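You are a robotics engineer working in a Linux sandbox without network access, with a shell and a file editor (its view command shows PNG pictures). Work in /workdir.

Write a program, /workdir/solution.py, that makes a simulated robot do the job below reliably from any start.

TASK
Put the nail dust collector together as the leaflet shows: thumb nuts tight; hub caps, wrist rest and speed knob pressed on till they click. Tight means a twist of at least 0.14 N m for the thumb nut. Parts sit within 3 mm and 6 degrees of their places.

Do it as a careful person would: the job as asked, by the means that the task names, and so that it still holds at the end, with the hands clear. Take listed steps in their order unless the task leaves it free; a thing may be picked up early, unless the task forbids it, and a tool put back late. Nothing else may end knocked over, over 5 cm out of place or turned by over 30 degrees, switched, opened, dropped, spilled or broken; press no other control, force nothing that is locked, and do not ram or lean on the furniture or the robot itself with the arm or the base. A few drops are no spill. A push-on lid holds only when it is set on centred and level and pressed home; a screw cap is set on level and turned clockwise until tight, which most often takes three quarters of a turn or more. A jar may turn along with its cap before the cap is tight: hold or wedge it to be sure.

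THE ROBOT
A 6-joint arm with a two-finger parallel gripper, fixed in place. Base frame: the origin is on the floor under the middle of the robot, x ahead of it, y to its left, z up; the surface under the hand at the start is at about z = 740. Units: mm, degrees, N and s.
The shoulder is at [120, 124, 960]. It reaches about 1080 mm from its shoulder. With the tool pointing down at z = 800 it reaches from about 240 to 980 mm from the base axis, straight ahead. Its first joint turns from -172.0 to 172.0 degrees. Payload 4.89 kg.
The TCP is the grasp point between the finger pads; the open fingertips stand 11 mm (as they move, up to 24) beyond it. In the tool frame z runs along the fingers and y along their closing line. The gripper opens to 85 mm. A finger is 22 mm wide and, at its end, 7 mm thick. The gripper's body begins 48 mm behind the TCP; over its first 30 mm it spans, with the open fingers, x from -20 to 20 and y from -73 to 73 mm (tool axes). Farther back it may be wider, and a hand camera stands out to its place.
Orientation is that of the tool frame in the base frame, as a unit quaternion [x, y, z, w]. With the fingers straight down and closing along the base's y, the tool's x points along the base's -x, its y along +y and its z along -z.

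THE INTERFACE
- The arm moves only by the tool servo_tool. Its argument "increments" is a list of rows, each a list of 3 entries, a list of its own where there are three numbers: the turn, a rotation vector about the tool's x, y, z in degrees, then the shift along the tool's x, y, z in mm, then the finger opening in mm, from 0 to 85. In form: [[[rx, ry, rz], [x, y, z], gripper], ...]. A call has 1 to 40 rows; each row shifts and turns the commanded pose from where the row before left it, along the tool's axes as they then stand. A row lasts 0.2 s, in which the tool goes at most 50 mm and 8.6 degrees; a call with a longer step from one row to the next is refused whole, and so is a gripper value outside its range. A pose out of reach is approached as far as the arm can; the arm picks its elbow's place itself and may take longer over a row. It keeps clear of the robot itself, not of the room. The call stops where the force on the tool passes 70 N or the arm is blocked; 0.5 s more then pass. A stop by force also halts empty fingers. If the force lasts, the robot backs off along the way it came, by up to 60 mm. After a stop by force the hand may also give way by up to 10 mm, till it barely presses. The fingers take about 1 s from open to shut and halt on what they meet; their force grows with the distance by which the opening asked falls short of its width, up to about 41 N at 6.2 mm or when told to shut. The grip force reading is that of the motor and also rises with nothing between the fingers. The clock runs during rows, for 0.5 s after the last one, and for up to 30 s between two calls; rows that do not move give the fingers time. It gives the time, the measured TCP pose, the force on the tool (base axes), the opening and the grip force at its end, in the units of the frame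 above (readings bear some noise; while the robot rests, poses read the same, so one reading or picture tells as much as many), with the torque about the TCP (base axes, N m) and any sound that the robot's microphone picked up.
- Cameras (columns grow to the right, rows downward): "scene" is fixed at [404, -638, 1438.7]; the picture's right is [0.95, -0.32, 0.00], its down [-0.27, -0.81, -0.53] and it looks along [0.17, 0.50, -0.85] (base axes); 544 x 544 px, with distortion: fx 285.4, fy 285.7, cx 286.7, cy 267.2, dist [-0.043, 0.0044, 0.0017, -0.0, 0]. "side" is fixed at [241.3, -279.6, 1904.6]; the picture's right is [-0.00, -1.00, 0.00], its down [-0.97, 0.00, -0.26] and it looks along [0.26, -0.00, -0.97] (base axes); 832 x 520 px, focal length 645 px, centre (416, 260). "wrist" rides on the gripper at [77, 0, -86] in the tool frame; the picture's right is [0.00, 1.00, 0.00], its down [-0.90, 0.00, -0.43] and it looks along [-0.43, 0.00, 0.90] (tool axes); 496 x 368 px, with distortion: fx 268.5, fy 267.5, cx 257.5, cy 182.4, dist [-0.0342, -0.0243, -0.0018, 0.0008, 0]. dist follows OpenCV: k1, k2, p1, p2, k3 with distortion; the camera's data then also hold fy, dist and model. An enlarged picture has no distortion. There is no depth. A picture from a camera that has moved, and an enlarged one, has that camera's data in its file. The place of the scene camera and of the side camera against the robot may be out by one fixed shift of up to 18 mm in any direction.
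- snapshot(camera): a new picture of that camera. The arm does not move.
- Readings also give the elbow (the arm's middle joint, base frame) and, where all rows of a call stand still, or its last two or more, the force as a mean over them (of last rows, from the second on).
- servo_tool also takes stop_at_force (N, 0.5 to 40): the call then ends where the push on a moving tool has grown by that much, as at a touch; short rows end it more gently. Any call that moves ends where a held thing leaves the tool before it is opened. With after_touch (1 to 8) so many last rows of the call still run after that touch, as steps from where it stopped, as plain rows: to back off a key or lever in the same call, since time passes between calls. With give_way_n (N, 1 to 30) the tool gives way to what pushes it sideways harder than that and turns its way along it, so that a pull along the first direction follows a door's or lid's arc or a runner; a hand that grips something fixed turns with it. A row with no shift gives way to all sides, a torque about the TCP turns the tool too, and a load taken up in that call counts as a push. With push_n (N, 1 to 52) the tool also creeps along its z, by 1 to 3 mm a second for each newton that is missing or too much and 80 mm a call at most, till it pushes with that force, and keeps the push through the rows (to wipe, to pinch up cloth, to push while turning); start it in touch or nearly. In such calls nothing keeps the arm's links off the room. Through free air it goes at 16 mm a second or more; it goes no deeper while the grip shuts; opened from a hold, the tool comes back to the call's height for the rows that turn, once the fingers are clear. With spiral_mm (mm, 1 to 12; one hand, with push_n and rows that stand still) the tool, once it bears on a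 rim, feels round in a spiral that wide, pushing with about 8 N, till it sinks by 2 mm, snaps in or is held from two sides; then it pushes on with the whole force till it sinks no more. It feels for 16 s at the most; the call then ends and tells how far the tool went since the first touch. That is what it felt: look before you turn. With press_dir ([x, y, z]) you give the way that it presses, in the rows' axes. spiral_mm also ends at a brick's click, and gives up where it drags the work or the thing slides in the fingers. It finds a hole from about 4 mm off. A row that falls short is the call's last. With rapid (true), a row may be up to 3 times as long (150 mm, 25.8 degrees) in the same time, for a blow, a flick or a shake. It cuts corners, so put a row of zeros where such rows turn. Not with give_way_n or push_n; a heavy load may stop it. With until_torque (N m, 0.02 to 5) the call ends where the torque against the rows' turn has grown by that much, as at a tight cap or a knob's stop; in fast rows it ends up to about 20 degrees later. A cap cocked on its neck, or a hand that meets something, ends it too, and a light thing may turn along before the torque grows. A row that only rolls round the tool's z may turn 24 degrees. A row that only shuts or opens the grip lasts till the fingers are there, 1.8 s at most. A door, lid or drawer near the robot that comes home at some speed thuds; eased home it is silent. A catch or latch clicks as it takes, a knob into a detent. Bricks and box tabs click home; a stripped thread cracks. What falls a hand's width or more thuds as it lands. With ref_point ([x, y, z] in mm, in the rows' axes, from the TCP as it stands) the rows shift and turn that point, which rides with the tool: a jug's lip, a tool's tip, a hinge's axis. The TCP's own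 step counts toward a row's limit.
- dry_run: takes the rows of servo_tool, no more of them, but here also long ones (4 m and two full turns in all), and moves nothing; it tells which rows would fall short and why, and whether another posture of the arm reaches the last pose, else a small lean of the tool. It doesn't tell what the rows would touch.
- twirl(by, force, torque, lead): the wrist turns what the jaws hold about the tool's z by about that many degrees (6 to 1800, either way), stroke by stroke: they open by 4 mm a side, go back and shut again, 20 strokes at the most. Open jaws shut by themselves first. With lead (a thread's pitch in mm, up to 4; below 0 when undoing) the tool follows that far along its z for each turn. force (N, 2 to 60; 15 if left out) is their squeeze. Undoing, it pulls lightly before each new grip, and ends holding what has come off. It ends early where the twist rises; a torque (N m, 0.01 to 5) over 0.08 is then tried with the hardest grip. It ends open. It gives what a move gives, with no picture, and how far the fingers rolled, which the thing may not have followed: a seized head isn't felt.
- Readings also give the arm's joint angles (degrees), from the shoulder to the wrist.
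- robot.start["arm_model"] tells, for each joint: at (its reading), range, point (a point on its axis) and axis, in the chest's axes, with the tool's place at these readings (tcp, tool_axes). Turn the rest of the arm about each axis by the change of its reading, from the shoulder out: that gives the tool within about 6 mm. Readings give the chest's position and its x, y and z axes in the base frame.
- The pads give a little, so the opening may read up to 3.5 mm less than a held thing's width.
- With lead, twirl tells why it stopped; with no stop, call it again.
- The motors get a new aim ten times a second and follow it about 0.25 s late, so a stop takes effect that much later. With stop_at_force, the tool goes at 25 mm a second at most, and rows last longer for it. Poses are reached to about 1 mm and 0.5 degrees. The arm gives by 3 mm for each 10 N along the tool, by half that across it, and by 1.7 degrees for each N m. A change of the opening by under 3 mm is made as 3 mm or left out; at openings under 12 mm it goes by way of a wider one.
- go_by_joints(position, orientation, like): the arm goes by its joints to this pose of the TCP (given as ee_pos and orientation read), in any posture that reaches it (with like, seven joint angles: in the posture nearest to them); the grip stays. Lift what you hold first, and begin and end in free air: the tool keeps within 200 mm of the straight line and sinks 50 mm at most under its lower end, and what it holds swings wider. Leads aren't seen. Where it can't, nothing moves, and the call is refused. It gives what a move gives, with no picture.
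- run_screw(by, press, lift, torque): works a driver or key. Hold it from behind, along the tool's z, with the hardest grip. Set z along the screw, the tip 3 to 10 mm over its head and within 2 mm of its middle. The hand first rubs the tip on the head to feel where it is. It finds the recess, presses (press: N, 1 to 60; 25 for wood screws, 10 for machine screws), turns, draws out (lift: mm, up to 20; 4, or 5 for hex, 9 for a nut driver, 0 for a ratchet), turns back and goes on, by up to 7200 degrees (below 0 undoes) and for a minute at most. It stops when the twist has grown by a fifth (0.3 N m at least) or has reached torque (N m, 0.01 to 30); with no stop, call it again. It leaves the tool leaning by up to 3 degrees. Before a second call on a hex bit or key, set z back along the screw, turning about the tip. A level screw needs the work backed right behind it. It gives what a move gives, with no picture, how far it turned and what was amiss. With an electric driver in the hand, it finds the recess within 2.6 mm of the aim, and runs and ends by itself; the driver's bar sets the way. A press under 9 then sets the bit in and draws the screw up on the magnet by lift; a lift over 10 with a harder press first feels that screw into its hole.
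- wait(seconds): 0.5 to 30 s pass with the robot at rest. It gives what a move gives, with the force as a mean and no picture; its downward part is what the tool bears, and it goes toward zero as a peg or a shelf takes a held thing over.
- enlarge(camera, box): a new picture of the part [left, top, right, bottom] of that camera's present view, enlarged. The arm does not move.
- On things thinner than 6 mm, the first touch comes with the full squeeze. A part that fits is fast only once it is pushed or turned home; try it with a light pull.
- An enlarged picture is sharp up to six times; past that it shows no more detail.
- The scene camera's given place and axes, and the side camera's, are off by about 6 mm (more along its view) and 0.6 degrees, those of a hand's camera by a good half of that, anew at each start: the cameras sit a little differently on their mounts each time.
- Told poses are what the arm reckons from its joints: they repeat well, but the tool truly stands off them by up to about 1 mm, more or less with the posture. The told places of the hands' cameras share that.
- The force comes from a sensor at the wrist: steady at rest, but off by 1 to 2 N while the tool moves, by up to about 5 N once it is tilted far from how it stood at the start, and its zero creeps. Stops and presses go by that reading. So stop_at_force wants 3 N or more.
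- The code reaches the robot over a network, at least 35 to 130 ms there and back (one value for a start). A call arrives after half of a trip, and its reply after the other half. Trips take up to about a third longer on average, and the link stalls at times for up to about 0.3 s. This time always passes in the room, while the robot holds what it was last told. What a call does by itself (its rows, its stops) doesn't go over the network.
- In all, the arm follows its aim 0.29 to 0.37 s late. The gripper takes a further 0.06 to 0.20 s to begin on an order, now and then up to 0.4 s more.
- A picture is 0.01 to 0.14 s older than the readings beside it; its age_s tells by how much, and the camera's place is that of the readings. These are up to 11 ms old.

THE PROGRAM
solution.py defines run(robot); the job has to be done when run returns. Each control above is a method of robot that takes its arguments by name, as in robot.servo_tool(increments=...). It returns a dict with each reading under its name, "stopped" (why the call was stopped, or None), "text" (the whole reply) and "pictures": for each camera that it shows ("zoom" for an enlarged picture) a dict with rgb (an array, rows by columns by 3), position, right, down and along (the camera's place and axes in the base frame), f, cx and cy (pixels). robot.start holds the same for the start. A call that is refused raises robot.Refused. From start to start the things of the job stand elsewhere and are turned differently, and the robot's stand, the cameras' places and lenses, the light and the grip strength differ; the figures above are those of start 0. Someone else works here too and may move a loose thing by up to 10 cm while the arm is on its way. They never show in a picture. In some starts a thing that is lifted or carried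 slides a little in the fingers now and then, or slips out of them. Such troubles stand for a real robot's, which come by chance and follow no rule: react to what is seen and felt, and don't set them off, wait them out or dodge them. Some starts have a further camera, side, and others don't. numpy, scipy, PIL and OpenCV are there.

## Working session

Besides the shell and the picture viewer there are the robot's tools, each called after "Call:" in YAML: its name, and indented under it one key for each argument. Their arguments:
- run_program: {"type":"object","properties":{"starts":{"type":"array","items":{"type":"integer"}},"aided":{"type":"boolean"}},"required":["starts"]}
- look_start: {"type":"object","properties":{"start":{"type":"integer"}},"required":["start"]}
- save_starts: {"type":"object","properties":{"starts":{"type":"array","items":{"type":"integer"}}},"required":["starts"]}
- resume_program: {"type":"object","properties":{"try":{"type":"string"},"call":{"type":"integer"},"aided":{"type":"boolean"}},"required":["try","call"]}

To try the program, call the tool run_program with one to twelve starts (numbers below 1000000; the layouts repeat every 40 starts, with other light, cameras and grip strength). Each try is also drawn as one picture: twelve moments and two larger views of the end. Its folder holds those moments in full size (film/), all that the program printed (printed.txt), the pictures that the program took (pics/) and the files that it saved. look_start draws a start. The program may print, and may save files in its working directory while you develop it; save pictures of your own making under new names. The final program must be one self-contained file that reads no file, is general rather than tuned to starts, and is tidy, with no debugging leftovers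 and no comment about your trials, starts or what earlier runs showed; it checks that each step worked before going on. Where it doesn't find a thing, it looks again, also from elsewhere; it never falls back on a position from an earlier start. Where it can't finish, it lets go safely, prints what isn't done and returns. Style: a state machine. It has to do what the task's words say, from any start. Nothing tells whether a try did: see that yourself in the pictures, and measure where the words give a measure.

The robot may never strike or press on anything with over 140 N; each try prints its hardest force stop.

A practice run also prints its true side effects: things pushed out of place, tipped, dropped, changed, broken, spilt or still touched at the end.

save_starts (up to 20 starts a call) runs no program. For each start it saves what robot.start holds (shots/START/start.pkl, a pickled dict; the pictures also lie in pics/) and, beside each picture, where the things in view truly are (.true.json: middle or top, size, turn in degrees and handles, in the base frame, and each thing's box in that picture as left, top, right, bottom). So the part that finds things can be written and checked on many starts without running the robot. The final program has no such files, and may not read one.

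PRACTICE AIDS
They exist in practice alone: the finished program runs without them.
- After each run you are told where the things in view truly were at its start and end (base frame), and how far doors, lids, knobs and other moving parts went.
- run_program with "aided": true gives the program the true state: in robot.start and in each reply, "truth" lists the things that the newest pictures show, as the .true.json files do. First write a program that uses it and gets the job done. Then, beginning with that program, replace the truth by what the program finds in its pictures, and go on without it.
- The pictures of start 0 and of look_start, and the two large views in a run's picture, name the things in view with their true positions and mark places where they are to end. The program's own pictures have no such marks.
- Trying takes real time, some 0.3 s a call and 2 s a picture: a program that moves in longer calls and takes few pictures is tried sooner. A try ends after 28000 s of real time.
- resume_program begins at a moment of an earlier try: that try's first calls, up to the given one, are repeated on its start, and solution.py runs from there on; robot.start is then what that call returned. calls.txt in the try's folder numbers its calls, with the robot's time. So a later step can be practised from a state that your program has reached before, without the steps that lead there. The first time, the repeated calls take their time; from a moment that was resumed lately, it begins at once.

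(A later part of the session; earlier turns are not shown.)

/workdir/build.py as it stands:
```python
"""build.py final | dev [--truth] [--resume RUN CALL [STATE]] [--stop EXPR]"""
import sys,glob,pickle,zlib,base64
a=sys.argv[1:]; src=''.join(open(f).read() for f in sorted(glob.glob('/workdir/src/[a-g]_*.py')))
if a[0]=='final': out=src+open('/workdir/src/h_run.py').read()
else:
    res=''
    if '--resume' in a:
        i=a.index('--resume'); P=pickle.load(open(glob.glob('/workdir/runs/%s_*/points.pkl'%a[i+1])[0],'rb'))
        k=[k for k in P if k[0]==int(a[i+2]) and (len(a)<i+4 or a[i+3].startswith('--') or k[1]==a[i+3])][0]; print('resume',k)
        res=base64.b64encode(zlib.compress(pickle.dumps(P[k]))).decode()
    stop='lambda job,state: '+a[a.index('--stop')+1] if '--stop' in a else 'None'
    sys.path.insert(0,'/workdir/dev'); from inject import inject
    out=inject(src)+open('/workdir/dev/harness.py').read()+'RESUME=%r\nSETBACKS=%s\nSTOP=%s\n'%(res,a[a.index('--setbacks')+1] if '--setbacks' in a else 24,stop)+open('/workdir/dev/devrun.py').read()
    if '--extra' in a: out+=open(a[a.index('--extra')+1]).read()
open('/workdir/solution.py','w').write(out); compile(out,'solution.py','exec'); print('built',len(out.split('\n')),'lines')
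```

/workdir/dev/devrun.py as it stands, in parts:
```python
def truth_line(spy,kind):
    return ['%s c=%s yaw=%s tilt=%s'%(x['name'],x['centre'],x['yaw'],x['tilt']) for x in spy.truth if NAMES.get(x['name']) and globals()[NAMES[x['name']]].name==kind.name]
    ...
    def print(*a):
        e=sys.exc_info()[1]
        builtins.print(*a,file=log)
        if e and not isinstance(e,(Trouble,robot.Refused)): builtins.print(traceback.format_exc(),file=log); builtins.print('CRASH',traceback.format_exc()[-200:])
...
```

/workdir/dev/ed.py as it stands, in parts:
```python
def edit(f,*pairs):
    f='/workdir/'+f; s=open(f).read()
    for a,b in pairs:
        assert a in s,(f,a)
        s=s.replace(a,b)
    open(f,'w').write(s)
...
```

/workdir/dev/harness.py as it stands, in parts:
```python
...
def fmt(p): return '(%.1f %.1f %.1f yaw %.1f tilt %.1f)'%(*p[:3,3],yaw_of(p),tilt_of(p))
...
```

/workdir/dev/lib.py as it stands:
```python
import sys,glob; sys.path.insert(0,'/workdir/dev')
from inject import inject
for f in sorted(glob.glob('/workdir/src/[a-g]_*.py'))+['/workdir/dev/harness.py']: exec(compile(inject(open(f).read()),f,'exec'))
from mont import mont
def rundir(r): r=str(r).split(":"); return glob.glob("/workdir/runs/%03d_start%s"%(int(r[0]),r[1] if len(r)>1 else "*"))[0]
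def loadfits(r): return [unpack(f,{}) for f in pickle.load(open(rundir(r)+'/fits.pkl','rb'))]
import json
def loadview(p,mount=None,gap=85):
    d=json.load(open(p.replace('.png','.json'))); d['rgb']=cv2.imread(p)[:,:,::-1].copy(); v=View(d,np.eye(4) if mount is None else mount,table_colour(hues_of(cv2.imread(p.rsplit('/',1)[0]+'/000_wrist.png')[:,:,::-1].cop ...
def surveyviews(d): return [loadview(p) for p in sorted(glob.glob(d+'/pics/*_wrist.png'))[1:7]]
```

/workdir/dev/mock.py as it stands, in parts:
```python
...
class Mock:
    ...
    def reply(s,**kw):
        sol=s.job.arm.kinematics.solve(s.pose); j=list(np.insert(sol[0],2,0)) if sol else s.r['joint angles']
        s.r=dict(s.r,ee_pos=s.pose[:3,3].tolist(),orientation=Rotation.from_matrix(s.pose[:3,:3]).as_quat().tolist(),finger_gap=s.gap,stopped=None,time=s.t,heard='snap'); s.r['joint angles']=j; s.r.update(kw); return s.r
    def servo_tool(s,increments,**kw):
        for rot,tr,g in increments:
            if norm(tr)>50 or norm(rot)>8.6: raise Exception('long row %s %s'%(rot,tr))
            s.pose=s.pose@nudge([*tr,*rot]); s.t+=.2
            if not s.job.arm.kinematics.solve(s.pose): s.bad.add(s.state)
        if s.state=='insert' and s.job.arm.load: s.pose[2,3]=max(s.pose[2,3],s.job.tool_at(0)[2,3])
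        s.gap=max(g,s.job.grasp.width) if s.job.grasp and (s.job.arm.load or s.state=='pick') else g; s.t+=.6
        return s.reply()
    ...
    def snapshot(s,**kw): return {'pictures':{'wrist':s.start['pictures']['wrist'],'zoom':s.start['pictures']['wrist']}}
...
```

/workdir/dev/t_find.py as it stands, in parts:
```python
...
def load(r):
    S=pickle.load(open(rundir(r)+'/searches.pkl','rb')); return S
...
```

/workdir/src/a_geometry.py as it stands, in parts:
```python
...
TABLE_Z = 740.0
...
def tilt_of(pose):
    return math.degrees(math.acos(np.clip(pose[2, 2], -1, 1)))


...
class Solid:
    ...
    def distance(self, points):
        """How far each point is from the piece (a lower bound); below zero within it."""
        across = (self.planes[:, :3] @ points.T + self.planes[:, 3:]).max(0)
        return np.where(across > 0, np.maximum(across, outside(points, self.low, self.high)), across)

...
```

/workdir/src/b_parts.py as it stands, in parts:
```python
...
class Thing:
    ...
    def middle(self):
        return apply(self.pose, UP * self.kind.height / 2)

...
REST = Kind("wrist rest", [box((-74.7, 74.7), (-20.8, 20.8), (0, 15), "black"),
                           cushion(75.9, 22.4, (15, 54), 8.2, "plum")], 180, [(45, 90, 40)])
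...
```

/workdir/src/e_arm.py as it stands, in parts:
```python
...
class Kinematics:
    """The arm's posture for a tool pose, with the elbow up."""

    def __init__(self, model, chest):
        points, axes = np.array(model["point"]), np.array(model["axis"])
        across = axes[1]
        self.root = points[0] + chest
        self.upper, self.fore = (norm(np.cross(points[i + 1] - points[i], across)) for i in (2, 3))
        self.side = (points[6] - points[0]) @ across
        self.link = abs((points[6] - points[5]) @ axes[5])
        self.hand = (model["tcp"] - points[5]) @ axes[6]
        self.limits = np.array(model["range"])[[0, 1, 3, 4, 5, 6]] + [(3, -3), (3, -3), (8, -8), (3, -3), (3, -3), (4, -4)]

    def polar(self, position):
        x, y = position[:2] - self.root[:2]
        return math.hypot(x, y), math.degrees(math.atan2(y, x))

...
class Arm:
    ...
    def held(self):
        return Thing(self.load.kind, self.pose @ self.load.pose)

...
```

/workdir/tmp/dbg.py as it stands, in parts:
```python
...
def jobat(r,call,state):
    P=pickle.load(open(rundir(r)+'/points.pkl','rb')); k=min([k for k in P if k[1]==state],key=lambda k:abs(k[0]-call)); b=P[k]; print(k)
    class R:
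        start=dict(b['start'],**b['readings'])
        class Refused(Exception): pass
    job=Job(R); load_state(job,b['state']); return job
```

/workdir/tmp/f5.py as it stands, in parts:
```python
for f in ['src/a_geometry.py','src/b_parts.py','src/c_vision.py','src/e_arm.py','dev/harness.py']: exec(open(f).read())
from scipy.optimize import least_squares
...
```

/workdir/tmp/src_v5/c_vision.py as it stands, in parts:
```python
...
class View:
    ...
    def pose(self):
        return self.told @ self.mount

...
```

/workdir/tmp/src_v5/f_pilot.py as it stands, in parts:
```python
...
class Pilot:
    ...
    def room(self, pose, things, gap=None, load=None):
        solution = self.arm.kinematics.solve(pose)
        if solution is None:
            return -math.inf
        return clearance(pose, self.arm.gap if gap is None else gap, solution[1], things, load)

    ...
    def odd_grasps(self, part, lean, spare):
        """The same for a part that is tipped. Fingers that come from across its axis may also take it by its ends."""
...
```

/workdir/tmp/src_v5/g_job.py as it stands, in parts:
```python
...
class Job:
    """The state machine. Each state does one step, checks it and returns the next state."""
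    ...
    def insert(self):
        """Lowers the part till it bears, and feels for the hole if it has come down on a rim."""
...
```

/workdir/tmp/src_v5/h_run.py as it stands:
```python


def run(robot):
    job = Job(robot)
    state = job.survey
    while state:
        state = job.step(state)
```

```bash
cd /workdir && sed -n 190,213p runs/026_start24/log.txt | cut -c1-330; echo; sed -n 227,238p runs/026_start31/log.txt | cut -c1-330; python - <<'E'
import pickle
h=pickle.load(open('runs/026_start24/history.pkl','rb'))
print(type(h), len(h)); 
k=list(h)[:3] if isinstance(h,dict) else None
print(k)
E
cat dev/inject.py | head -80
```

```text
#265 carry wrist rest t=590 real=565  
CHAOS flip wrist rest
   #268 servo_tool {} z=784.1 F=[46.0, -36.9, -5.9] T=[2.79, 3.59, -1.17] gap=69.9 stop=row 1: the force on the tool passed its limit at 134 N (the readings are from after the stop) {'stops so far': '1, the hardest at 134 N'}
carry: tumbled
#268 recover wrist rest t=595 real=569  
#270 search wrist rest t=600 real=572  
   #271 servo_tool {} z=907.0 F=[64.7, -111.0, -53.9] T=[5.37, 4.31, -1.45] gap=39.3 stop=row 1: the force on the tool passed its limit at 594 N (the readings are from after the stop) {'stops so far': '2, the hardest at 594 N'}
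   #272 servo_tool {} z=820.6 F=[34.7, -42.1, 43.8] T=[2.33, -0.87, 0.66] gap=56.0 stop=row 1: the force on the tool passed its limit at 268 N (the readings are from after the stop) {'stops so far': '3, the hardest at 594 N'}
search: the arm was stopped on its way (stopped in row 1: the force on the tool passed its limit at 268 N (the readings are from after the stop); the commanded pose is now the measured one)
#272 recover wrist rest t=604 real=574  
   #273 servo_tool {} z=820.8 F=[38.7, -43.1, -11.6] T=[0.58, 0.21, -1.0] gap=60.8 stop=row 1: the force on the tool passed its limit at 104 N (the readings are from after the stop) {'stops so far': '4, the hardest at 594 N'}
   #274 servo_tool {} z=828.3 F=[31.1, -31.0, -17.8] T=[0.51, 0.47, -1.15] gap=67.6 stop=row 2: the force on the tool passed its limit at 94 N (the readings are from after the stop) {'stops so far': '5, the hardest at 594 N'}
#274 search wrist rest t=606 real=575  
   #275 servo_tool {} z=827.2 F=[13.1, -28.6, -34.3] T=[-0.66, -0.73, -0.04] gap=63.6 stop=row 1: the force on the tool passed its limit at 157 N (the readings are from after the stop) {'stops so far': '6, the hardest at 594 N'}
   #276 servo_tool {} z=828.6 F=[30.7, -38.8, -3.4] T=[3.53, 2.3, -2.12] gap=84.0 stop=row 1: the force on the tool passed its limit at 110 N (the readings are from after the stop) {'stops so far': '7, the hardest at 594 N'}
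search: the arm was stopped on its way (stopped in row 1: the force on the tool passed its limit at 110 N (the readings are from after the stop); the commanded pose is now the measured one)
#276 recover wrist rest t=608 real=577  
   #277 servo_tool {} z=797.6 F=[20.4, -30.5, -16.8] T=[1.97, 1.88, -1.61] gap=82.4 stop=row 1: the force on the tool passed its limit at 160 N (the readings are from after the stop) {'stops so far': '8, the hardest at 594 N'}
   #278 servo_tool {} z=791.5 F=[18.3, -28.2, -16.4] T=[1.79, 1.64, -1.5] gap=83.6 stop=row 2: the force on the tool passed its limit at 109 N (the readings are from after the stop) {'stops so far': '9, the hardest at 594 N'}
#278 search wrist rest t=610 real=578  
   #279 servo_tool {} z=789.9 F=[-10.6, 11.9, 6.7] T=[1.45, -1.39, 0.89] gap=74.4 stop=row 1: the force on the tool passed its limit at 152 N (the readings are from after the stop) {'stops so far': '10, the hardest at 594 N'}
   stock 1 of 1
   settle3 wrist rest n=6 at [481. -74. 767.] -> tilt 0 z 0 true tilt 0 err [ 1.2 -0.5  0. ] 0:0.79/0.96 0:0.79/0.96 95:0.32/0.71 12s
#303 choose wrist rest t=664 real=630  

#338 carry wrist rest t=878 real=912  
CHAOS flip wrist rest
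carry: tumbled
#341 recover wrist rest t=884 real=916  
#343 search wrist rest t=888 real=920  
   #345 servo_tool {} z=914.1 F=[-16.5, -48.8, -22.3] T=[1.6, -1.57, 2.19] gap=28.9 stop=row 1: the force on the tool passed its limit at 453 N (the readings are from after the stop) {'stops so far': '1, the hardest at 453 N'}
search: the arm was stopped on its way (stopped in row 1: the force on the tool passed its limit at 453 N (the readings are from after the stop); the commanded pose is now the measured one)
#345 recover wrist rest t=892 real=922  
#347 search wrist rest t=895 real=925  
   #348 servo_tool {} z=924.8 F=[-15.0, -26.1, -87.8] T=[-3.11, -0.86, 1.06] gap=62.4 stop=row 1: the force on the tool passed its limit at 258 N (the readings are from after the stop) {'stops so far': '2, the hardest at 453 N'}
   stock 1 of 1
   settle5 wrist rest n=6 at [ 457. -216.  767.] -> tilt 80 z 3 true tilt 77 err [-0.2 -0.7  0.9] 79:0.70/0.76 79:0.70/0.76 80:0.70/0.76 27s
<class 'list'> 113
None
def inject(src):
    key="        return merit, quality > "
    return src.replace(key,"        DEBUG.append((tilt_of(thing.pose), swing, quality, support, (merit, colour), thing))\n"+key)
```

View /workdir/runs/026_start24/film/10_611s.png

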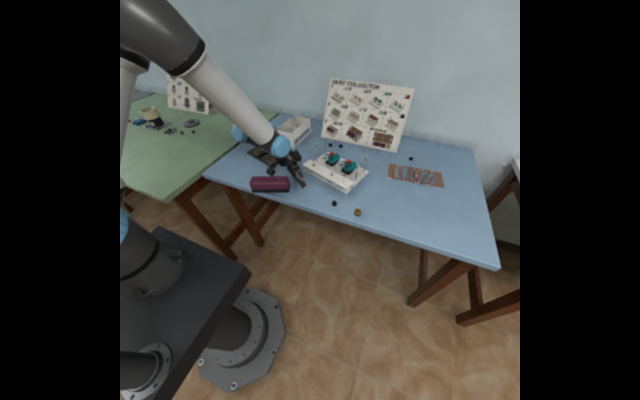

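```bash
cd /workdir && python - <<'E'
import pickle, numpy as np
np.set_printoptions(precision=0,suppress=True,linewidth=200)
for run,lo,hi in (('026_start24',262,281),('026_start31',336,350)):
    h=pickle.load(open(f'runs/{run}/history.pkl','rb'))
    print(type(h[0]), (h[0].keys() if isinstance(h[0],dict) else [type(x) for x in h[0]]))
    break
E
cat tmp/dbg.py; ls dev; grep -n "history" -n dev/*.py | head
```

```text
<class 'tuple'> [<class 'int'>, <class 'list'>]
exec(open('/workdir/dev/lib.py').read())
def jobat(r,call,state):
    P=pickle.load(open(rundir(r)+'/points.pkl','rb')); k=min([k for k in P if k[1]==state],key=lambda k:abs(k[0]-call)); b=P[k]; print(k)
    class R:
        start=dict(b['start'],**b['readings'])
        class Refused(Exception): pass
    job=Job(R); load_state(job,b['state']); return job
bias.py
devrun.py
dims.py
ed.py
eng0.py
evalfit.py
exp1.py
exp2.py
exp3.py
exp4.py
explib.py
harness.py
inject.py
lib.py
meas.py
mock.py
mont.py
moves.py
odd.py
refit.py
short.py
showfits.py
showsettle.py
surveys.py
t_find.py
t_settle.py
truth.py
dev/devrun.py:40:    pickle.dump(SETTLES,open('settles.pkl','wb')); pickle.dump(points,open('points.pkl','wb')); pickle.dump(FITS,open('fits.pkl','wb')); pickle.dump(searches,open('searches.pkl','wb')); pickle.dump(spy.history,open('history.pkl','wb'))
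dev/harness.py:38:        s._r=robot; s.start=robot.start; s.Refused=robot.Refused; s.n=n; s.truth=robot.start.get('truth',[]); s.seen=list(s.truth); s.verbose=False; s.history=[]; s.job=None
dev/harness.py:42:            if r.get('pictures') and 'truth' in r: s.truth=r['truth']; s.seen+=r['truth']; s.history.append((s.n,r['truth']))
dev/harness.py:75:    T=[x for n,h in spy.history[-len(views):] for x in h] if views else []; x=nearest_truth(T,kind,middle)
dev/moves.py:3:    H=pickle.load(open(d+'/history.pkl','rb')); P=sorted(pickle.load(open(d+'/points.pkl','rb')),key=lambda k:k[0]); last={}; out=[]
dev/t_find.py:9:    H=pickle.load(open(rundir(r)+'/history.pkl','rb')); T=[x for n,h in H if d['call']-14<=n<=d['call'] for x in h]; T0=[x for n,h in H if n<26 for x in h]
```

```bash
cd /workdir && python - <<'E'
exec(open('tmp/dbg.py').read())
np.set_printoptions(precision=0,suppress=True,linewidth=200)
for r,lo,hi in (('26:24',262,282),('26:31',336,350)):
    P=pickle.load(open(rundir(r)+'/points.pkl','rb'))
    for k in sorted(P,key=lambda k:k[0]):
        if lo<=k[0]<=hi:
            R=P[k]['readings']; rot=Rotation.from_quat(R['orientation']).as_matrix()
            print(r,k,np.array(R['ee_pos']),'z',np.round(rot[:,2],2).tolist(),np.array(R['joint angles']),R['finger_gap'])
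E
cat dev/devrun.py dev/harness.py | cut -c1-260
```

```text
26:24 (264, 'lift') [530.  -4. 804.] z [0.09, -0.61, -0.79] [  1.  26.   0. 129. 161. 128.  81.] 44.9
26:24 (265, 'carry') [529.  -4. 824.] z [0.09, -0.61, -0.79] [  1.  23.   0. 129. 158. 128.  81.] 44.9
26:24 (268, 'recover') [545. -36. 784.] z [0.01, -0.9, -0.43] [  6.  41.   0. 121. 151. 154.  46.] 69.9
26:24 (270, 'search') [ 556.  -31. 1007.] z [-0.06, -0.88, -0.47] [  5.  14.   0. 110. 107. 150.  46.] 78.0
26:24 (272, 'recover') [499. -99. 821.] z [-0.01, -0.99, -0.14] [  1.  45.   0. 128. 162. 172.  53.] 56.0
26:24 (274, 'search') [ 509. -122.  828.] z [-0.1, -0.95, -0.29] [ -3.  38.   0. 126. 155. 163.  45.] 67.6
26:24 (276, 'recover') [ 525. -172.  829.] z [-0.35, -0.84, -0.43] [-11.  35.   0. 115. 126. 152.  39.] 84.0
26:24 (278, 'search') [ 524. -195.  792.] z [-0.46, -0.78, -0.42] [-14.  40.   0. 110. 119. 151.  43.] 83.6
26:31 (337, 'lift') [ 402. -151.  804.] z [0.03, -0.61, -0.79] [-24.  23.   0. 150. 193. 123.  57.] 44.8
26:31 (338, 'carry') [ 402. -151.  824.] z [0.03, -0.61, -0.79] [-24.  18.   0. 150. 187. 123.  57.] 44.8
26:31 (341, 'recover') [ 464. -193.  857.] z [-0.36, -0.81, -0.46] [-16.  26.   0. 125. 135. 151.  42.] 72.4
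26:31 (343, 'search') [ 446. -191.  988.] z [-0.33, -0.81, -0.49] [-16.   7.   0. 124. 120. 150.  41.] 79.1
26:31 (345, 'recover') [ 428. -228.  914.] z [-0.39, -0.9, -0.21] [-18.  23.   0. 129. 129. 167.  56.] 28.9
26:31 (347, 'search') [ 457. -216. 1004.] z [-0.41, -0.8, -0.43] [-18.  10.   0. 118. 109. 153.  50.] 37.3

def truth_line(spy,kind):
    return ['%s c=%s yaw=%s tilt=%s'%(x['name'],x['centre'],x['yaw'],x['tilt']) for x in spy.truth if NAMES.get(x['name']) and globals()[NAMES[x['name']]].name==kind.name]
REAL=2700
def run(robot):
    global fit,print,settle
    import builtins; log=open('log.txt','w',buffering=1); import sys
    def print(*a):
        e=sys.exc_info()[1]
        builtins.print(*a,file=log)
        if e and not isinstance(e,(Trouble,robot.Refused)): builtins.print(traceback.format_exc(),file=log); builtins.print('CRASH',traceback.format_exc()[-200:])
    fit=logged_fit; settle=logged_settle
    blob=pickle.loads(zlib.decompress(base64.b64decode(RESUME))) if RESUME else None
    spy=Spy(robot,blob['call'] if blob else 0); SPY[:]=[spy,'']
    if blob: spy.start=dict(blob['start'],**{k:v for k,v in robot.start.items() if k!='pictures'}); spy.start.update(blob['readings'])
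    job=Job(spy); state=job.survey
    if blob: load_state(job,blob['state']); state=getattr(job,blob['next'])
    p=robot.start if not blob else blob['start']
    small=dict(p,pictures={'wrist':dict(p['pictures']['wrist'],rgb=np.zeros_like(p['pictures']['wrist']['rgb'])+(np.exp(inv(HUES)@job.eye.lens.table)-12).round().astype(np.uint8))}); small.pop('truth',None); small.pop('text',None)
    points={}; t0=time.time(); setbacks=0; searches=[]
    take=job.scout.take_stock
    def take_stock(views,patch):
        seats=job.scene.empty
        before=pack(dict(views=list(views),patch=patch,scene=dict(vars(job.scene)),todo=list(seats),call=spy.n,truth=spy.seen[-150:],whereabouts=job.whereabouts))
        r=take(views,patch); searches.append(before)
        print('   stock',len(job.scene.loose),'of',len(seats)); return r
    job.scout.take_stock=take_stock
    try:
        while state:
            SPY[1]=state.__name__
            points[spy.n,state.__name__]=dict(call=spy.n,next=state.__name__,state=save_state(job),start=small,readings={k:v for k,v in job.arm.reply.items() if k not in('truth','text','pictures')})
            print('#%d %s %s t=%.0f real=%.0f'%(spy.n,state.__name__,job.scene.empty[0].kind.name if job.scene.empty else '',job.arm.reply['time'],time.time()-t0), 'height %.1f'%job.height() if job.arm.load and state.__name__ in('press','screw','release') else
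            setbacks+=state.__name__=='recover'
            if STOP and STOP(job,state): break
            if setbacks>SETBACKS or time.time()-t0>REAL: print('DEV ABORT'); break
            spy.job=job
            state=job.step(state)
    except Exception: print(traceback.format_exc()); builtins.print(traceback.format_exc()[-300:])
    builtins.print('END #%d'%spy.n,SPY[1],'left',len(job.scene.empty),'setbacks',setbacks)
    pickle.dump(SETTLES,open('settles.pkl','wb')); pickle.dump(points,open('points.pkl','wb')); pickle.dump(FITS,open('fits.pkl','wb')); pickle.dump(searches,open('searches.pkl','wb')); pickle.dump(spy.history,open('history.pkl','wb'))


# ================= development harness (not part of the final program)
import pickle, base64, zlib, time, traceback
NAMES={'dust collector base':'BASE','fan motor':'MOTOR','fan rotor':'ROTOR','fan duct':'DUCT','pleated filter':'FILTER','grille':'GRILLE','hub cap':'CAP','thumb nut':'NUT','wrist rest':'REST','speed knob':'KNOB'}
def truth_things(T):
    return [Thing(globals()[NAMES[t['name']]],flat(t['centre'][0],t['centre'][1],t['foot_top_z'][0],t['yaw'])) for t in T if t['name'] in NAMES]
KINDS={k.name:k for k in list(globals().values()) if isinstance(k,Kind)}
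def _kind(name,gap=None): return KINDS[name] if name!='hand' else hand_kind(gap)
def fmt(p): return '(%.1f %.1f %.1f yaw %.1f tilt %.1f)'%(*p[:3,3],yaw_of(p),tilt_of(p))
def pack(x):
    """objects -> plain data"""
    if isinstance(x,Kind): return ('K',x.name,next((g for g,k in _hands.items() if k is x),None))
    if isinstance(x,(Thing,Seat,Grasp,View)): return ('O',type(x).__name__,id(x),{k:pack(v) for k,v in vars(x).items() if k not in('tones','shares','clear')})
    if isinstance(x,(list,tuple)): return [pack(v) for v in x]
    if isinstance(x,dict): return {k:pack(v) for k,v in x.items()}
    return x
def unpack(x,memo):
    if isinstance(x,tuple) and x and isinstance(x[0],str) and x[0]=='K': return _kind(x[1],x[2])
    if isinstance(x,tuple) and x and isinstance(x[0],str) and x[0]=='O':
        if x[2] not in memo:
            o=object.__new__(globals()[x[1]]); memo[x[2]]=o; o.__dict__.update({k:unpack(v,memo) for k,v in x[3].items()})
            if x[1]=='View' and 'table' not in vars(o): o.table=table_colour(hues_of(o.rgb))
            if x[1]=='View' and 'hand' in vars(o): o.hiding=[Thing(o.hand.kind,o.told@inv(CAMERA))]
        return memo[x[2]]
    if isinstance(x,list): return [unpack(v,memo) for v in x]
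    if isinstance(x,dict): return {k:unpack(v,memo) for k,v in x.items()}
    return x
def overlay(view,thing,others,scale=1):
    im=cv2.resize(view.rgb,None,fx=scale,fy=scale,interpolation=cv2.INTER_CUBIC).copy()
    o=Outline(view,thing,others,0.6)
    if o.count:
        off,found=o.edges(); ok=found&(abs(off)<0.9+0.2/o.pixel)
        for p,k in zip(view.project(o.points),ok): cv2.circle(im,tuple(int(round(a)) for a in (p+.5)*scale-.5),1,(255,255,0) if k else (255,0,255),-1)
    return im
class Spy:
    def __init__(s,robot,n=0):
        s._r=robot; s.start=robot.start; s.Refused=robot.Refused; s.n=n; s.truth=robot.start.get('truth',[]); s.seen=list(s.truth); s.verbose=False; s.history=[]; s.job=None
    def __getattr__(s,name):
        def call(**kw):
            r=getattr(s._r,name)(**kw); s.n+=1
            if r.get('pictures') and 'truth' in r: s.truth=r['truth']; s.seen+=r['truth']; s.history.append((s.n,r['truth']))
            opts={k:v for k,v in kw.items() if k not in('increments','camera','box')}
            if 'ee_pos' in r and (opts or r['stopped'] or r.get('heard') or s.verbose):
                extra={k:v for k,v in r.items() if k not in STD and 'joints allow' not in k and not k.startswith('stopped')}
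                j=s.job
                if j and j.arm.load and j.scene.empty:
                    P=shift(*r['ee_pos']); P[:3,:3]=Rotation.from_quat(r['orientation']).as_matrix(); extra['h']=round(float((P@j.arm.load.pose)[2,3]-TABLE_Z-j.seat.pose[2,3]),1)
                print('   #%d %s %s z=%.1f F=%s T=%s gap=%.1f stop=%s %s'%(s.n,name,opts,r['ee_pos'][2],list(map(float,r['contact_force'])),list(map(float,r['torque'])),r['finger_gap'],(r['stopped'] or '').split('; the commanded')[0].replace('the force on the 
                if name=='twirl' and s.verbose: s.text=r['text']; print('      TEXT',' | '.join(l for l in r['text'].split('\n') if l.split(':')[0] not in STD and not l.startswith('truth'))[:500])
            return r
        return call
STD={'time','ee_pos','orientation','contact_force','torque','finger_gap','grip_force','joint angles','elbow','chest position','chest axes','stopped','text','pictures','truth','mean force'}
DEBUG=[]; FITS=[]; SPY=[None]; QUIET=('survey','inventory','search','find_base'); SETTLES=[]
_fit=fit
def logged_fit(views,thing,others,spread,frame=None):
    t0=time.time(); t,q=_fit(views,thing,others,spread,frame); spy=SPY[0]
    c=[x for x in spy.truth if NAMES.get(x['name']) and globals()[NAMES[x['name']]] is t.kind]; tr=''
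    if c:
        mid=apply(t.pose,(0,0,t.kind.height/2)); x=min(c,key=lambda x:norm(mid-x['centre'])); tr='err %s yaw %.1f truetilt %s'%((mid-x['centre']).round(1),wrap(yaw_of(t.pose)-x['yaw'],t.kind.period) if t.kind.period else 0,x['tilt'])
    if SPY[1] not in QUIET: print('   fit%d %s %s q=%.2f moved %s %s %.2fs'%(len(FITS),t.kind.name,fmt(t.pose),q,steps_of(inv(thing.pose)@t.pose).round(1),tr,time.time()-t0))
    if SPY[1] not in QUIET: FITS.append(pack(dict(views=list(views),thing=thing,others=list(others),spread=spread,frame=frame,result=t,q=q,truth=spy.truth,call=spy.n,state=SPY[1] if len(SPY)>1 else '')))
    return t,q
def save_state(job):
    return pack(dict(job={k:v for k,v in vars(job).items() if k not in('arm','scene','eye','pilot','scout','robot','views')},scene=dict(vars(job.scene)),mount=job.eye.mount,load=job.arm.load,opening=job.arm.opening,aim=job.arm.aim))
def load_state(job,d):
    d=unpack(d,{}); vars(job).update(d['job']); vars(job.scene).update(d['scene']); job.eye.mount=d['mount']; job.arm.load=d['load']; job.arm.opening=d['opening']; job.arm.aim=d['aim']

def nearest_truth(T,kind,p):
    c=[x for x in T if NAMES.get(x['name']) and globals()[NAMES[x['name']]] is kind]
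    return min(c,key=lambda x:norm(np.subtract(x['centre'],p))) if c else None
_settle=settle
def logged_settle(views,kind,middle,known):
    DEBUG.clear(); t0=time.time(); r=_settle(views,kind,middle,known); spy=SPY[0]
    T=[x for n,h in spy.history[-len(views):] for x in h] if views else []; x=nearest_truth(T,kind,middle)
    print('   settle%d %s n=%d at %s ->'%(len(SETTLES),kind.name,len(views),middle.round()),'tilt %.0f z %.0f'%(tilt_of(r.pose),r.bottom-TABLE_Z) if r else None,
          'true tilt %s err %s'%(x['tilt'],((r.middle if r else middle)-x['centre']).round(1)) if x else 'no truth',' '.join('%d:%.2f/%.2f'%(d[0],d[2],d[4][1]) for d in sorted([d for d in DEBUG if d[1]==4],key=lambda d:-d[4][0])[:3]),'%.0fs'%(time.time()-t0))
    SETTLES.append(pack(dict(views=list(views),kind=kind,middle=middle,known=known,truth=x,result=r,call=spy.n)))
    return r
```

```bash
cd /workdir && python - <<'E'
import glob,pickle,numpy as np,re
rows=[]
for d in sorted(glob.glob('runs/0[12]*_start*')):
    try: P=pickle.load(open(d+'/points.pkl','rb'))
    except Exception: continue
    log=open(d+'/log.txt').read() if glob.glob(d+'/log.txt') else ''
    stops=[(int(a),int(b)) for a,b in re.findall(r'#(\d+) servo_tool.*passed its limit at (\d+) N',log)]
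    ext=[(k[0],k[1],round(P[k]['readings']['joint angles'][5]),round(P[k]['readings']['joint angles'][6]),round(P[k]['readings']['joint angles'][4]-P[k]['readings']['joint angles'][3]-P[k]['readings']['joint angles'][1])) for k in sorted(P) if abs(P[k]['readings']['joint angles'][5]-90)>42]
    if ext or stops: print(d[5:],ext[:7],'STOPS' if stops else '',stops[:4])
E
```

```text
020_start10 [(35, 'recover', 25, -29, 36), (37, 'search', 27, -27, 34), (298, 'recover', 12, -81, 9), (300, 'search', 12, -81, 8), (365, 'pick', 45, 81, -6), (368, 'set_down', 46, 84, -4)]  []
020_start4 [(37, 'recover', 26, -28, 28), (39, 'search', 28, -24, 25), (175, 'recover', 40, -40, 34), (177, 'search', 46, -34, 35), (241, 'recover', 44, 89, -1), (243, 'search', 44, 89, -1), (272, 'pick', 45, 107, 13)]  []
020_start8 [(239, 'recover', 31, -21, 66), (241, 'search', 30, -21, 66), (313, 'search', 35, 89, -1), (367, 'recover', 12, -78, 11), (369, 'search', 12, -78, 11), (398, 'pick', 134, 81, 7), (401, 'set_down', 134, 79, 9)]  []
021_start18 [(433, 'search', 148, -67, -20)]  []
021_start3 [(235, 'search', 148, -112, 19), (263, 'pick', 133, 72, 14), (266, 'set_down', 133, 69, 16)]  []
023_start24 [(265, 'search', 33, 64, -22)]  []
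023_start27 [(199, 'search', 36, 54, -30)]  []
023_start34 [(197, 'search', 137, 116, -20)]  []
025_start31 [] STOPS [(169, 70)]
026_start20 [(288, 'recover', 148, 52, -12), (290, 'search', 146, 52, -5)]  []
026_start24 [(154, 'search', 38, 48, -36), (268, 'recover', 154, 46, -11), (270, 'search', 150, 46, -17), (272, 'recover', 172, 53, -11), (274, 'search', 163, 45, -10), (276, 'recover', 152, 39, -23), (278, 'search', 151, 43, -31)] STOPS [(268, 134), (271, 594), (272, 268), (273, 104)]
026_start31 [(341, 'recover', 151, 42, -16), (343, 'search', 150, 41, -11), (345, 'recover', 167, 56, -23), (347, 'search', 153, 50, -19), (382, 'search', 20, -5, -4)] STOPS [(345, 453), (348, 258)]
026_start34 [(212, 'recover', 32, 110, -67), (214, 'search', 32, 110, -67)]  []
026_start37 [(432, 'recover', 32, 110, -67), (434, 'search', 32, 110, -67)]  []
026_start39 [(173, 'search', 47, -113, -16), (301, 'search', 46, 77, -9), (359, 'recover', 37, 106, -70), (361, 'search', 37, 106, -70), (431, 'search', 42, 114, -59)]  []
```

```bash
cd /workdir && for s in 20 31 39; do echo == $s; awk '/CHAOS flip wrist/{f=1} f' runs/026_start$s/log.txt | grep -v -E "^   (fit|stock)" | cut -c1-200 | grep -v -E "^#[0-9]+ (choose|locate|lift|pick)" | head -48; done
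```

```text
== 20
CHAOS flip wrist rest
   #287 servo_tool {} z=822.6 F=[31.5, -35.8, -14.1] T=[2.12, 2.76, -1.6] gap=71.5 stop= {'heard': 'thud'}
carry: tumbled
#288 recover wrist rest t=696 real=732  
#290 search wrist rest t=700 real=735  
search: the wrist rest isn't to be seen
#325 recover wrist rest t=782 real=822  
#327 search wrist rest t=796 real=829  
search: the wrist rest isn't to be seen
#362 recover wrist rest t=879 real=912  
#364 search wrist rest t=890 real=917  
search: the wrist rest isn't to be seen
#399 recover wrist rest t=972 real=1011  
#401 search wrist rest t=986 real=1018  
search: the wrist rest isn't to be seen
#436 recover wrist rest t=1067 real=1084  
#438 search wrist rest t=1079 real=1088  
search: the wrist rest isn't to be seen
#473 recover wrist rest t=1168 real=1168  
#475 search wrist rest t=1182 real=1172  
search: the wrist rest isn't to be seen
#510 recover wrist rest t=1268 real=1252  
#512 search wrist rest t=1284 real=1257  
CHAOS SKIP wrist rest
#512 finish  t=1284 real=1257  
#513 report  t=1286 real=1258  
The dust collector is put together.
== 31
CHAOS flip wrist rest
carry: tumbled
#341 recover wrist rest t=884 real=916  
#343 search wrist rest t=888 real=920  
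   #345 servo_tool {} z=914.1 F=[-16.5, -48.8, -22.3] T=[1.6, -1.57, 2.19] gap=28.9 stop=row 1: the force on the tool passed its limit at 453 N (the readings are from after the stop) {'stops so far': 
search: the arm was stopped on its way (stopped in row 1: the force on the tool passed its limit at 453 N (the readings are from after the stop); the commanded pose is now the measured one)
#345 recover wrist rest t=892 real=922  
#347 search wrist rest t=895 real=925  
   #348 servo_tool {} z=924.8 F=[-15.0, -26.1, -87.8] T=[-3.11, -0.86, 1.06] gap=62.4 stop=row 1: the force on the tool passed its limit at 258 N (the readings are from after the stop) {'stops so far'
   settle5 wrist rest n=6 at [ 457. -216.  767.] -> tilt 80 z 3 true tilt 77 err [-0.2 -0.7  0.9] 79:0.70/0.76 79:0.70/0.76 80:0.70/0.76 27s
   grasp lean 90 width 54 open 72 flaw 0.2 hand lean 18
   #376 servo_tool {'stop_at_force': 6} z=781.5 F=[-0.7, -0.6, 1.1] T=[0.1, -0.05, 0.04] gap=72.1 stop= {'stops so far': '2, the hardest at 453 N'}
#378 set_down wrist rest t=989 real=1012  lean 90
   #380 servo_tool {'stop_at_force': 4} z=814.3 F=[-2.1, -1.6, 2.7] T=[0.19, 0.32, 0.24] gap=54.8 stop= {'stops so far': '2, the hardest at 453 N', 'h': 10.0}
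#382 search wrist rest t=1000 real=1019  
   settle6 wrist rest n=6 at [ 407. -383.  779.] -> tilt 90 z 1 true tilt 90 err [ 0.  -0.5  1.3] 89:0.63/0.84 89:0.62/0.84 89:0.62/0.84 21s
locate: the wrist rest can't be reached
#407 recover wrist rest t=1058 real=1075  
#409 search wrist rest t=1081 real=1083  
   settle7 wrist rest n=6 at [ 405. -384.  779.] -> tilt 90 z 1 true tilt 90 err [-0.1 -0.4  1.4] 89:0.66/0.84 90:0.65/0.84 90:0.65/0.84 28s
locate: the wrist rest can't be reached
#434 recover wrist rest t=1141 real=1150  
#436 search wrist rest t=1168 real=1158  
   settle8 wrist rest n=6 at [ 406. -384.  780.] -> tilt 91 z 1 true tilt 90 err [-0.3 -0.5  1.6] 91:0.66/0.84 91:0.66/0.84 91:0.65/0.84 30s
locate: the wrist rest can't be reached
#461 recover wrist rest t=1226 real=1222  
#463 search wrist rest t=1253 real=1230  
   settle9 wrist rest n=6 at [ 405. -383.  779.] -> tilt 90 z 1 true tilt 90 err [-0.  -0.4  1.3] 90:0.67/0.84 90:0.66/0.84 90:0.65/0.85 21s
locate: the wrist rest can't be reached
#488 recover wrist rest t=1313 real=1290  
#490 search wrist rest t=1338 real=1297  
CHAOS SKIP wrist rest
#490 finish  t=1338 real=1297  
#491 report  t=1340 real=1298  
The dust collector is put together.
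== 39
CHAOS flip wrist rest
carry: tumbled
#359 recover wrist rest t=830 real=836  
#361 search wrist rest t=834 real=838  
   settle6 wrist rest n=6 at [ 482. -433.  775.] -> tilt 90 z -1 true tilt 90 err [-0.3  1.4  0. ] 90:0.77/0.89 90:0.76/0.89 90:0.76/0.89 18s
   grasp lean 90 width 54 open 64 flaw -1.4 hand lean 30
   #390 servo_tool {'stop_at_force': 6} z=774.2 F=[0.7, -0.7, -1.7] T=[0.02, 0.07, -0.01] gap=64.0 stop= {}
#392 set_down wrist rest t=935 real=929  lean 90
   #394 servo_tool {'stop_at_force': 4} z=787.3 F=[-1.1, 0.6, -0.5] T=[-0.13, -0.06, -0.23] gap=54.0 stop= {'h': -17.0}
#396 search wrist rest t=949 real=940  
   settle7 wrist rest n=6 at [ 473. -453.  776.] -> tilt 90 z -1 true tilt 90 err [ 0.1  0.8 -0.1] 89:0.65/0.85 89:0.64/0.85 90:0.63/0.85 31s
   grasp lean 90 width 54 open 72 flaw -1.4 hand lean 15
   #425 servo_tool {'stop_at_force': 6} z=775.9 F=[-0.1, -0.3, -0.8] T=[0.07, 0.01, 0.0] gap=72.0 stop= {}
   #427 servo_tool {'stop_at_force': 15} z=901.6 F=[-0.1, 0.0, -2.0] T=[0.04, 0.02, 0.03] gap=54.0 stop= {'h': 113.2}
#427 set_down wrist rest t=1051 real=1042  lean 90
   #429 servo_tool {'stop_at_force': 4} z=787.7 F=[0.5, 1.2, -1.0] T=[-0.07, 0.05, -0.18] gap=54.0 stop= {'h': -16.7}
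#431 search wrist rest t=1062 real=1049  
   settle8 wrist rest n=6 at [ 497. -462.  776.] -> tilt 89 z -0 true tilt 90 err [0.  1.1 0.2] 89:0.64/0.85 89:0.64/0.85 89:0.63/0.85 30s
locate: the wrist rest can't be reached
#456 recover wrist rest t=1125 real=1119  
#458 search wrist rest t=1153 real=1129  
   settle9 wrist rest n=6 at [ 497. -465.  780.] -> tilt 89 z -0 true tilt 90 err [0.  1.1 0.1] 89:0.63/0.85 89:0.63/0.85 92:0.54/0.87 22s
locate: the wrist rest can't be reached
#483 recover wrist rest t=1214 real=1192  
#485 search wrist rest t=1238 real=1199  
   settle10 wrist rest n=6 at [ 497. -462.  780.] -> tilt 89 z -1 true tilt 90 err [-0.   1.1 -0.1] 89:0.65/0.85 89:0.65/0.85 93:0.57/0.87 27s
locate: the wrist rest can't be reached
#510 recover wrist rest t=1297 real=1265  
#512 search wrist rest t=1323 real=1274  
   settle11 wrist rest n=6 at [ 497. -464.  781.] -> tilt 90 z -1 true tilt 90 err [-0.   1.1 -0.2] 89:0.66/0.86 89:0.66/0.86 89:0.66/0.86 21s
locate: the wrist rest can't be reached
#537 recover wrist rest t=1382 real=1330  
#539 search wrist rest t=1406 real=1338  
CHAOS SKIP wrist rest
#539 finish  t=1406 real=1338  
#540 report  t=1408 real=1339  
The dust collector is put together.
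```

```bash
cd /workdir && cat src/b_parts.py | sed -n 1,190p
```

```text
# ---------------------------------------------------------------- the parts

class Kind:
    """A sort of thing. Its frame has its origin under its middle, on the face that it stands on.

    period: the turn after which it looks the same (0 for round things).
    grips: (width, direction of closing in its frame or None for any, height of the fingertips).
    spare_grips: the same, for use only when it has tipped over.
    """

    def __init__(self, name, solids, period, grips=(), spare_grips=()):
        self.name, self.solids, self.period, self.grips, self.spare_grips = name, solids, period, grips, spare_grips
        self.lows, self.highs = np.array([solid.low for solid in solids]), np.array([solid.high for solid in solids])
        self.low, self.high = self.lows.min(0), self.highs.max(0)
        self.radius = max(norm(solid.points[:, :2], axis=1).max() for solid in solids)
        self.height, self.is_large = self.high[2], self.radius > 45
        self.skin = np.vstack([solid.skin(8.0 if self.is_large else 4.0) for solid in solids])
        self.corners = self.skin[ConvexHull(self.skin).vertices]

    @cached_property
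    def filling(self):
        """Points spread through the thing, in random order, and their colours."""
        solids = [solid for solid in self.solids if solid.sharp and solid.colour != "hole"]
        areas = np.array([ConvexHull(solid.points).area for solid in solids])
        groups = [solid.inside(math.ceil(200 * share)) for solid, share in zip(solids, areas / areas.sum())]
        colours = np.repeat([solid.colour for solid in solids], [len(group) for group in groups])
        order = np.random.default_rng(0).permutation(len(colours))
        return np.vstack(groups)[order], colours[order]


@dataclass(eq=False)
class Thing:
    kind: Kind
    pose: np.ndarray

    @property
    def place(self):
        return self.pose[:3, 3]

    @property
    def middle(self):
        return apply(self.pose, UP * self.kind.height / 2)

    @property
    def is_upright(self):
        return tilt_of(self.pose) < 4

    @property
    def is_on_table(self):
        return self.is_upright and self.place[2] < TABLE_Z + 2

    @property
    def skin(self):
        return apply(self.pose, self.kind.skin)

    @property
    def bottom(self):
        return self.skin[:, 2].min()

    def distance(self, points):
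        """How far each point is from the thing (a lower bound)."""
        local = apply(inv(self.pose), points)
        result = outside(local, self.kind.low, self.kind.high)
        near = np.flatnonzero(result < 80)
        if len(near):
            result[near] = np.min([solid.distance(local[near]) for solid in self.kind.solids], axis=0)
        return result

    def nearest(self, centres, radii, least):
        """How far the nearest of some balls is from the thing, or least if that is less."""
        kind, local = self.kind, apply(inv(self.pose), centres)
        near = outside(local, kind.low, kind.high) - radii <= max(least, 0)
        if near.any():
            local, radii = local[near], radii[near]
            bounds = (outside(local, kind.lows[:, None], kind.highs[:, None]) - radii).min(1)
            for index in np.argsort(bounds):
                if bounds[index] <= max(least, 0):
                    least = min(least, (kind.solids[index].distance(local) - radii).min())
        return least


def hole(radius, z):
    return lathe([(radius, z - 0.03), (radius, z + 0.03)], "hole")


NUT_PITCH, NUT_TORQUE = 0.8, 0.2
GRILLE_SLATS = [(x, y, 3) for x in (-80, 80) for y in (-20, 0, 20)]
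POCKETS = [(46, 27), (-46, 27)]
STUDS = [(109, 59), (-109, -5), (-109, 59), (109, -5)]


def base_solids():
    solids = [box((-122, 122), (-87, 87), (5, 12), "white"),
              box((-122, 122), (-87, -35.5), (5.5, 34), "white"),
              lathe([(3, 34), (3, 44), (2, 45)], "steel", (88, -61))]
    solids += [lathe([(5, 34), (5, 45), (4, 46)], "steel", (x, -61)) for x in (-75, 25)]
    solids += [lathe([(2.5, 12), (2.5, 107), (1.5, 108)], "steel", at) for at in STUDS]
    solids += [box((x - 12, x + 12), (y - 2, y + 2), (12, 22), "white", False) for x in (-60, 60) for y in (-26, 80)]
    for at in POCKETS:
        solids += walls(21.4, 21.4, 3, (12, 20), "black", at)
    return solids


def rotor_solids():
    def blade(middle, span):
        return Solid([(14.5 + 23.7 * s) * heading(middle + 13 * s + u * (24 - 4.8 * s)) + UP * (5.9 + 3.7 * u + dz)
                      for s in span for u in (-1, -0.5, 0, 0.5, 1) for dz in (-0.5, 0.5)], "teal")

    return ([lathe([(14.9, 0), (14.9, 18)], "teal"), hole(3.35, 0), hole(3.35, 18)]
            + [blade(k * 360 / 7, span) for k in range(7) for span in ((0, 0.5), (0.5, 1))])


BASE = Kind("base", base_solids(), 360)
MOTOR = Kind("fan motor", [box((-18, 18), (-18, 18), (0, 6.5), "black"),
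                           lathe([(16, 6.5), (16, 22.5), (15, 23.5)], "steel"),
                           lathe([(6, 23.5), (6, 25.5)], "gold"),
                           lathe([(3, 25.5), (3, 51), (2, 52)], "steel", sharp=False)], 90, [(32, None, 11)])
ROTOR = Kind("fan rotor", rotor_solids(), 360 / 7, [(30, None, 11.5)], [(75, None, 2)])
CAP = Kind("hub cap", [lathe([(9, 0), (9, 10.8), (6.3, 12), (3, 12.8), (0.1, 13)], "red"), hole(3.3, 0)], 0, [(18, None, 2.5)])
DUCT = Kind("fan duct", walls(96, 50, 2.8, (0, 83), "white") + [box((-2, 2), (-48, 48), (21, 59.5), "white")],
            180, [(4, 0, 47)])
FILTER = Kind("filter", walls(91.9, 45.9, 4.1, (0, 9.8), "black")
              + [box((-89, 89), (-43, 43), (1, 8), "paper"), box((-3, 3), (-41, 41), (3, 22), "black")],
              180, [(6, 0, 11.5)])
GRILLE = Kind("grille", [box((-119.5, 119.5), (-52.2, 52.2), (0, 3), "copper"), box((-6, 6), (-23.5, 23.5), (3, 16), "copper")],
              180, [(12, 0, 4.5), (48, 90, 4.5)])
NUT = Kind("thumb nut", [lathe([(9.8, 3.5), (9.8, 13)], "black"), lathe([(6.5, 0), (6.5, 3.5)], "black"),
                         hole(3, 0), hole(3, 13)], 0, [(20, None, 3)])
KNOB = Kind("speed knob", [lathe([(12.7, 0), (12.7, 14.5), (11, 15.5), (0.1, 16)], "gold"), hole(3.3, 0)], 0, [(26, None, 3)])
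REST = Kind("wrist rest", [box((-74.7, 74.7), (-20.8, 20.8), (0, 15), "black"),
                           cushion(75.9, 22.4, (15, 54), 8.2, "plum")], 180, [(45, 90, 40)])
LEAFLET = Kind("leaflet", [Solid([(x + dx, y, z) for x, z in ((0, 0), (151, 262)) for dx in (0, 3) for y in (-212, 212)],
                                 "white")], 360)
BEHIND_LEAFLET = Kind("stand and wall", [
    Solid([(x, y, z) for x, z in ((3, 0), (154, 262), (180, 0)) for y in (-211, 211)], "white", False),
    box((185, 300), (-900, 900), (0, 700), "table", False)], 360)
PARTS = (DUCT, GRILLE, FILTER, REST, ROTOR, MOTOR, KNOB, CAP, NUT)


@dataclass(eq=False)
class Seat:
    """Where a part belongs, in the frame of the base. The other figures are heights of the part over that place.

    hover: from here it goes straight down. guide: here it meets what guides it. entered: below this it is in.
    """
    kind: Kind
    pose: np.ndarray
    hover: float
    guide: float
    entered: float = 1.5
    joint: str = "loose"


def leaflet_steps():
    return ([Seat(MOTOR, shift(*at, 12), 45, 8) for at in POCKETS]
            + [Seat(ROTOR, shift(*at, 38), 75, 26) for at in POCKETS]
            + [Seat(CAP, shift(*at, 56), 40, 8, 4.5, "click") for at in POCKETS]
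            + [Seat(DUCT, shift(0, 27, 12), 115, 10),
               Seat(FILTER, shift(0, 27, 72.5), 70, 22.5),
               Seat(GRILLE, shift(0, 27, 95), 60, 13)]
            + [Seat(NUT, shift(*at, 98), 40, 10, 6.5, "thread") for at in STUDS]
            + [Seat(KNOB, shift(88, -61, 34), 40, 11, 6, "click"),
               Seat(REST, shift(-25, -61, 34), 90, 12, 7, "click")])


class Scene:
    """What is known to stand on the table. homes holds the things as they first stood on it."""

    def __init__(self):
        self.base = self.leaflet = None
        self.loose, self.filled, self.homes = [], [], []
        self.empty = leaflet_steps()

    def on_base(self, seat):
        return Thing(seat.kind, self.base.pose @ seat.pose)

    def assembly(self):
        """The base and all that is on it, as one kind of thing."""
        return Kind(BASE.name, BASE.solids + [Solid(apply(seat.pose, solid.points), solid.colour, solid.sharp)
                                              for seat in self.filled for solid in seat.kind.solids], 360)

    def finished(self):
        """What will stand there when the job is done."""
        return [thing for thing in self.things() if thing not in self.loose] + [*map(self.on_base, self.empty)]

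    def things(self, but=None):
        things = [self.leaflet, Thing(BEHIND_LEAFLET, self.leaflet.pose)] if self.leaflet else []
        things += [self.base, *map(self.on_base, self.filled)] if self.base else []
        return [thing for thing in things + self.loose
                if not (but and thing.kind is but.kind and norm(thing.place - but.place) < 5)]
```

```bash
cd /workdir && python - <<'E'
import sys; sys.path.insert(0,'/workdir/dev')
from ed import *
edit('src/e_arm.py',("""        self.limits = np.array(model["range"])[[0, 1, 3, 4, 5, 6]] + [(3, -3), (3, -3), (8, -8), (3, -3), (3, -3), (4, -4)]
""","""        self.limits = np.array(model["range"])[[0, 1, 3, 4, 5, 6]] + [(3, -3), (3, -3), (8, -8), (3, -3), (0, 0), (4, -4)]
        self.limits[4] = self.WRIST_RANGE
"""),('''    """The arm's posture for a tool pose, with the elbow up."""
''','''    """The arm's posture for a tool pose, with the elbow up and the hand not folded back toward the forearm."""

    WRIST_RANGE = (20, 137)
'''))
E
python build.py dev >/dev/null; python - <<'E'
exec(open('tmp/dbg.py').read())
np.set_printoptions(precision=1,suppress=True,linewidth=200)
for r,c in (('26:31',407),('26:39',456),('26:39',390),('26:39',425)):
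    job=jobat(r,c,'locate'); part=job.part; p=job.pilot
    print(fmt(part.pose),part.middle,part.pose[:3,:3].round(2).tolist(),job.arm.kinematics.polar(part.place))
    things=job.scene.things(but=part)
    print([(t.kind.name,round(t.distance(part.skin).min())) for t in things if t.distance(part.skin).min()<80])
    for lean in range(0,181,15):
        G=list(p.odd_grasps(part,lean,18))
        if G: print(lean,len(G),[(g.width,round(180-tilt_of(g.pose)),round(p.room(g.pose,things,g.opening)),round(p.room(g.pose,[part],g.opening),1)) for g in G[::9]][:12])
E
```

```text
(407, 'locate')
(379.3 -380.0 763.2 yaw 82.5 tilt 89.8) [ 406.  -383.5  763.3] [[0.13, -0.0, 0.99], [0.99, -0.0, -0.13], [0.0, 1.0, 0.0]] (496.13842780729186, -49.96316960272013)
[('base', 10), ('fan rotor', 65)]
90 126 [(np.float64(54.0), 45, -6, np.float64(0.9)), (np.float64(54.0), 30, -6, np.float64(8.6)), (np.float64(54.0), 15, -6, np.float64(9.0)), (np.float64(54.0), 0, -4, np.float64(9.0)), (np.float64(54.0), 15, -3, np.float64(9.0)), (np.float64(54.0), 30, -1, np.float64(8.6)), (np.float64(54.0), 45, -1, np.float64(0.9)), (np.float64(54.0), 45, -6, np.float64(0.9)), (np.float64(54.0), 30, -6, np.float64(8.6)), (np.float64(54.0), 15, -6, np.float64(9.0)), (np.float64(54.0), 0, -4, np.float64(9.0)), (np.float64(54.0), 15, -3, np.float64(9.0))]
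(456, 'locate')
(474.0 -476.0 762.0 yaw 112.1 tilt 89.5) [ 499.  -465.9  762.2] [[-0.38, -0.01, 0.93], [0.93, -0.01, 0.38], [0.0, 1.0, 0.01]] (630.960445534111, -48.98030767488814)
[('base', 9)]Traceback (most recent call last):
  File "<stdin>", line 10, in <module>
OverflowError: cannot convert float infinity to integer
```

```bash
cd /workdir && cat > tmp/x6.py <<'E'
_let=Job.let_go
def peek(s,tag):
    s.robot.snapshot(camera='scene'); print('   PEEK',tag,truth_line(s.robot,REST))
def let_go(s,spare):
    if s.arm.load and s.arm.load.kind is REST and not s.arm.held.is_upright:
        print('   held',fmt(s.arm.held.pose),s.arm.held.middle.round(1),'bottom %.1f'%(s.arm.held.bottom-TABLE_Z),'hand lean %.0f'%(180-tilt_of(s.arm.pose)),s.arm.reply['joint angles'])
        peek(s,'held'); arm=s.arm; sf=arm.set_fingers
        def f(o): sf(o); peek(s,'open'); s.robot.enlarge(camera='scene',box=[180,150,400,370])
        arm.set_fingers=f
        _let(s,spare); del arm.set_fingers; peek(s,'back')
    else: _let(s,spare)
Job.let_go=let_go
E
(cat tmp/chaos.py tmp/x6.py; echo "PLAN=lambda rng:[(14,'flip')]"; echo "REAL=700") > tmp/x5.py; python build.py dev --extra tmp/x5.py
```

```text
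built 2151 lines
```

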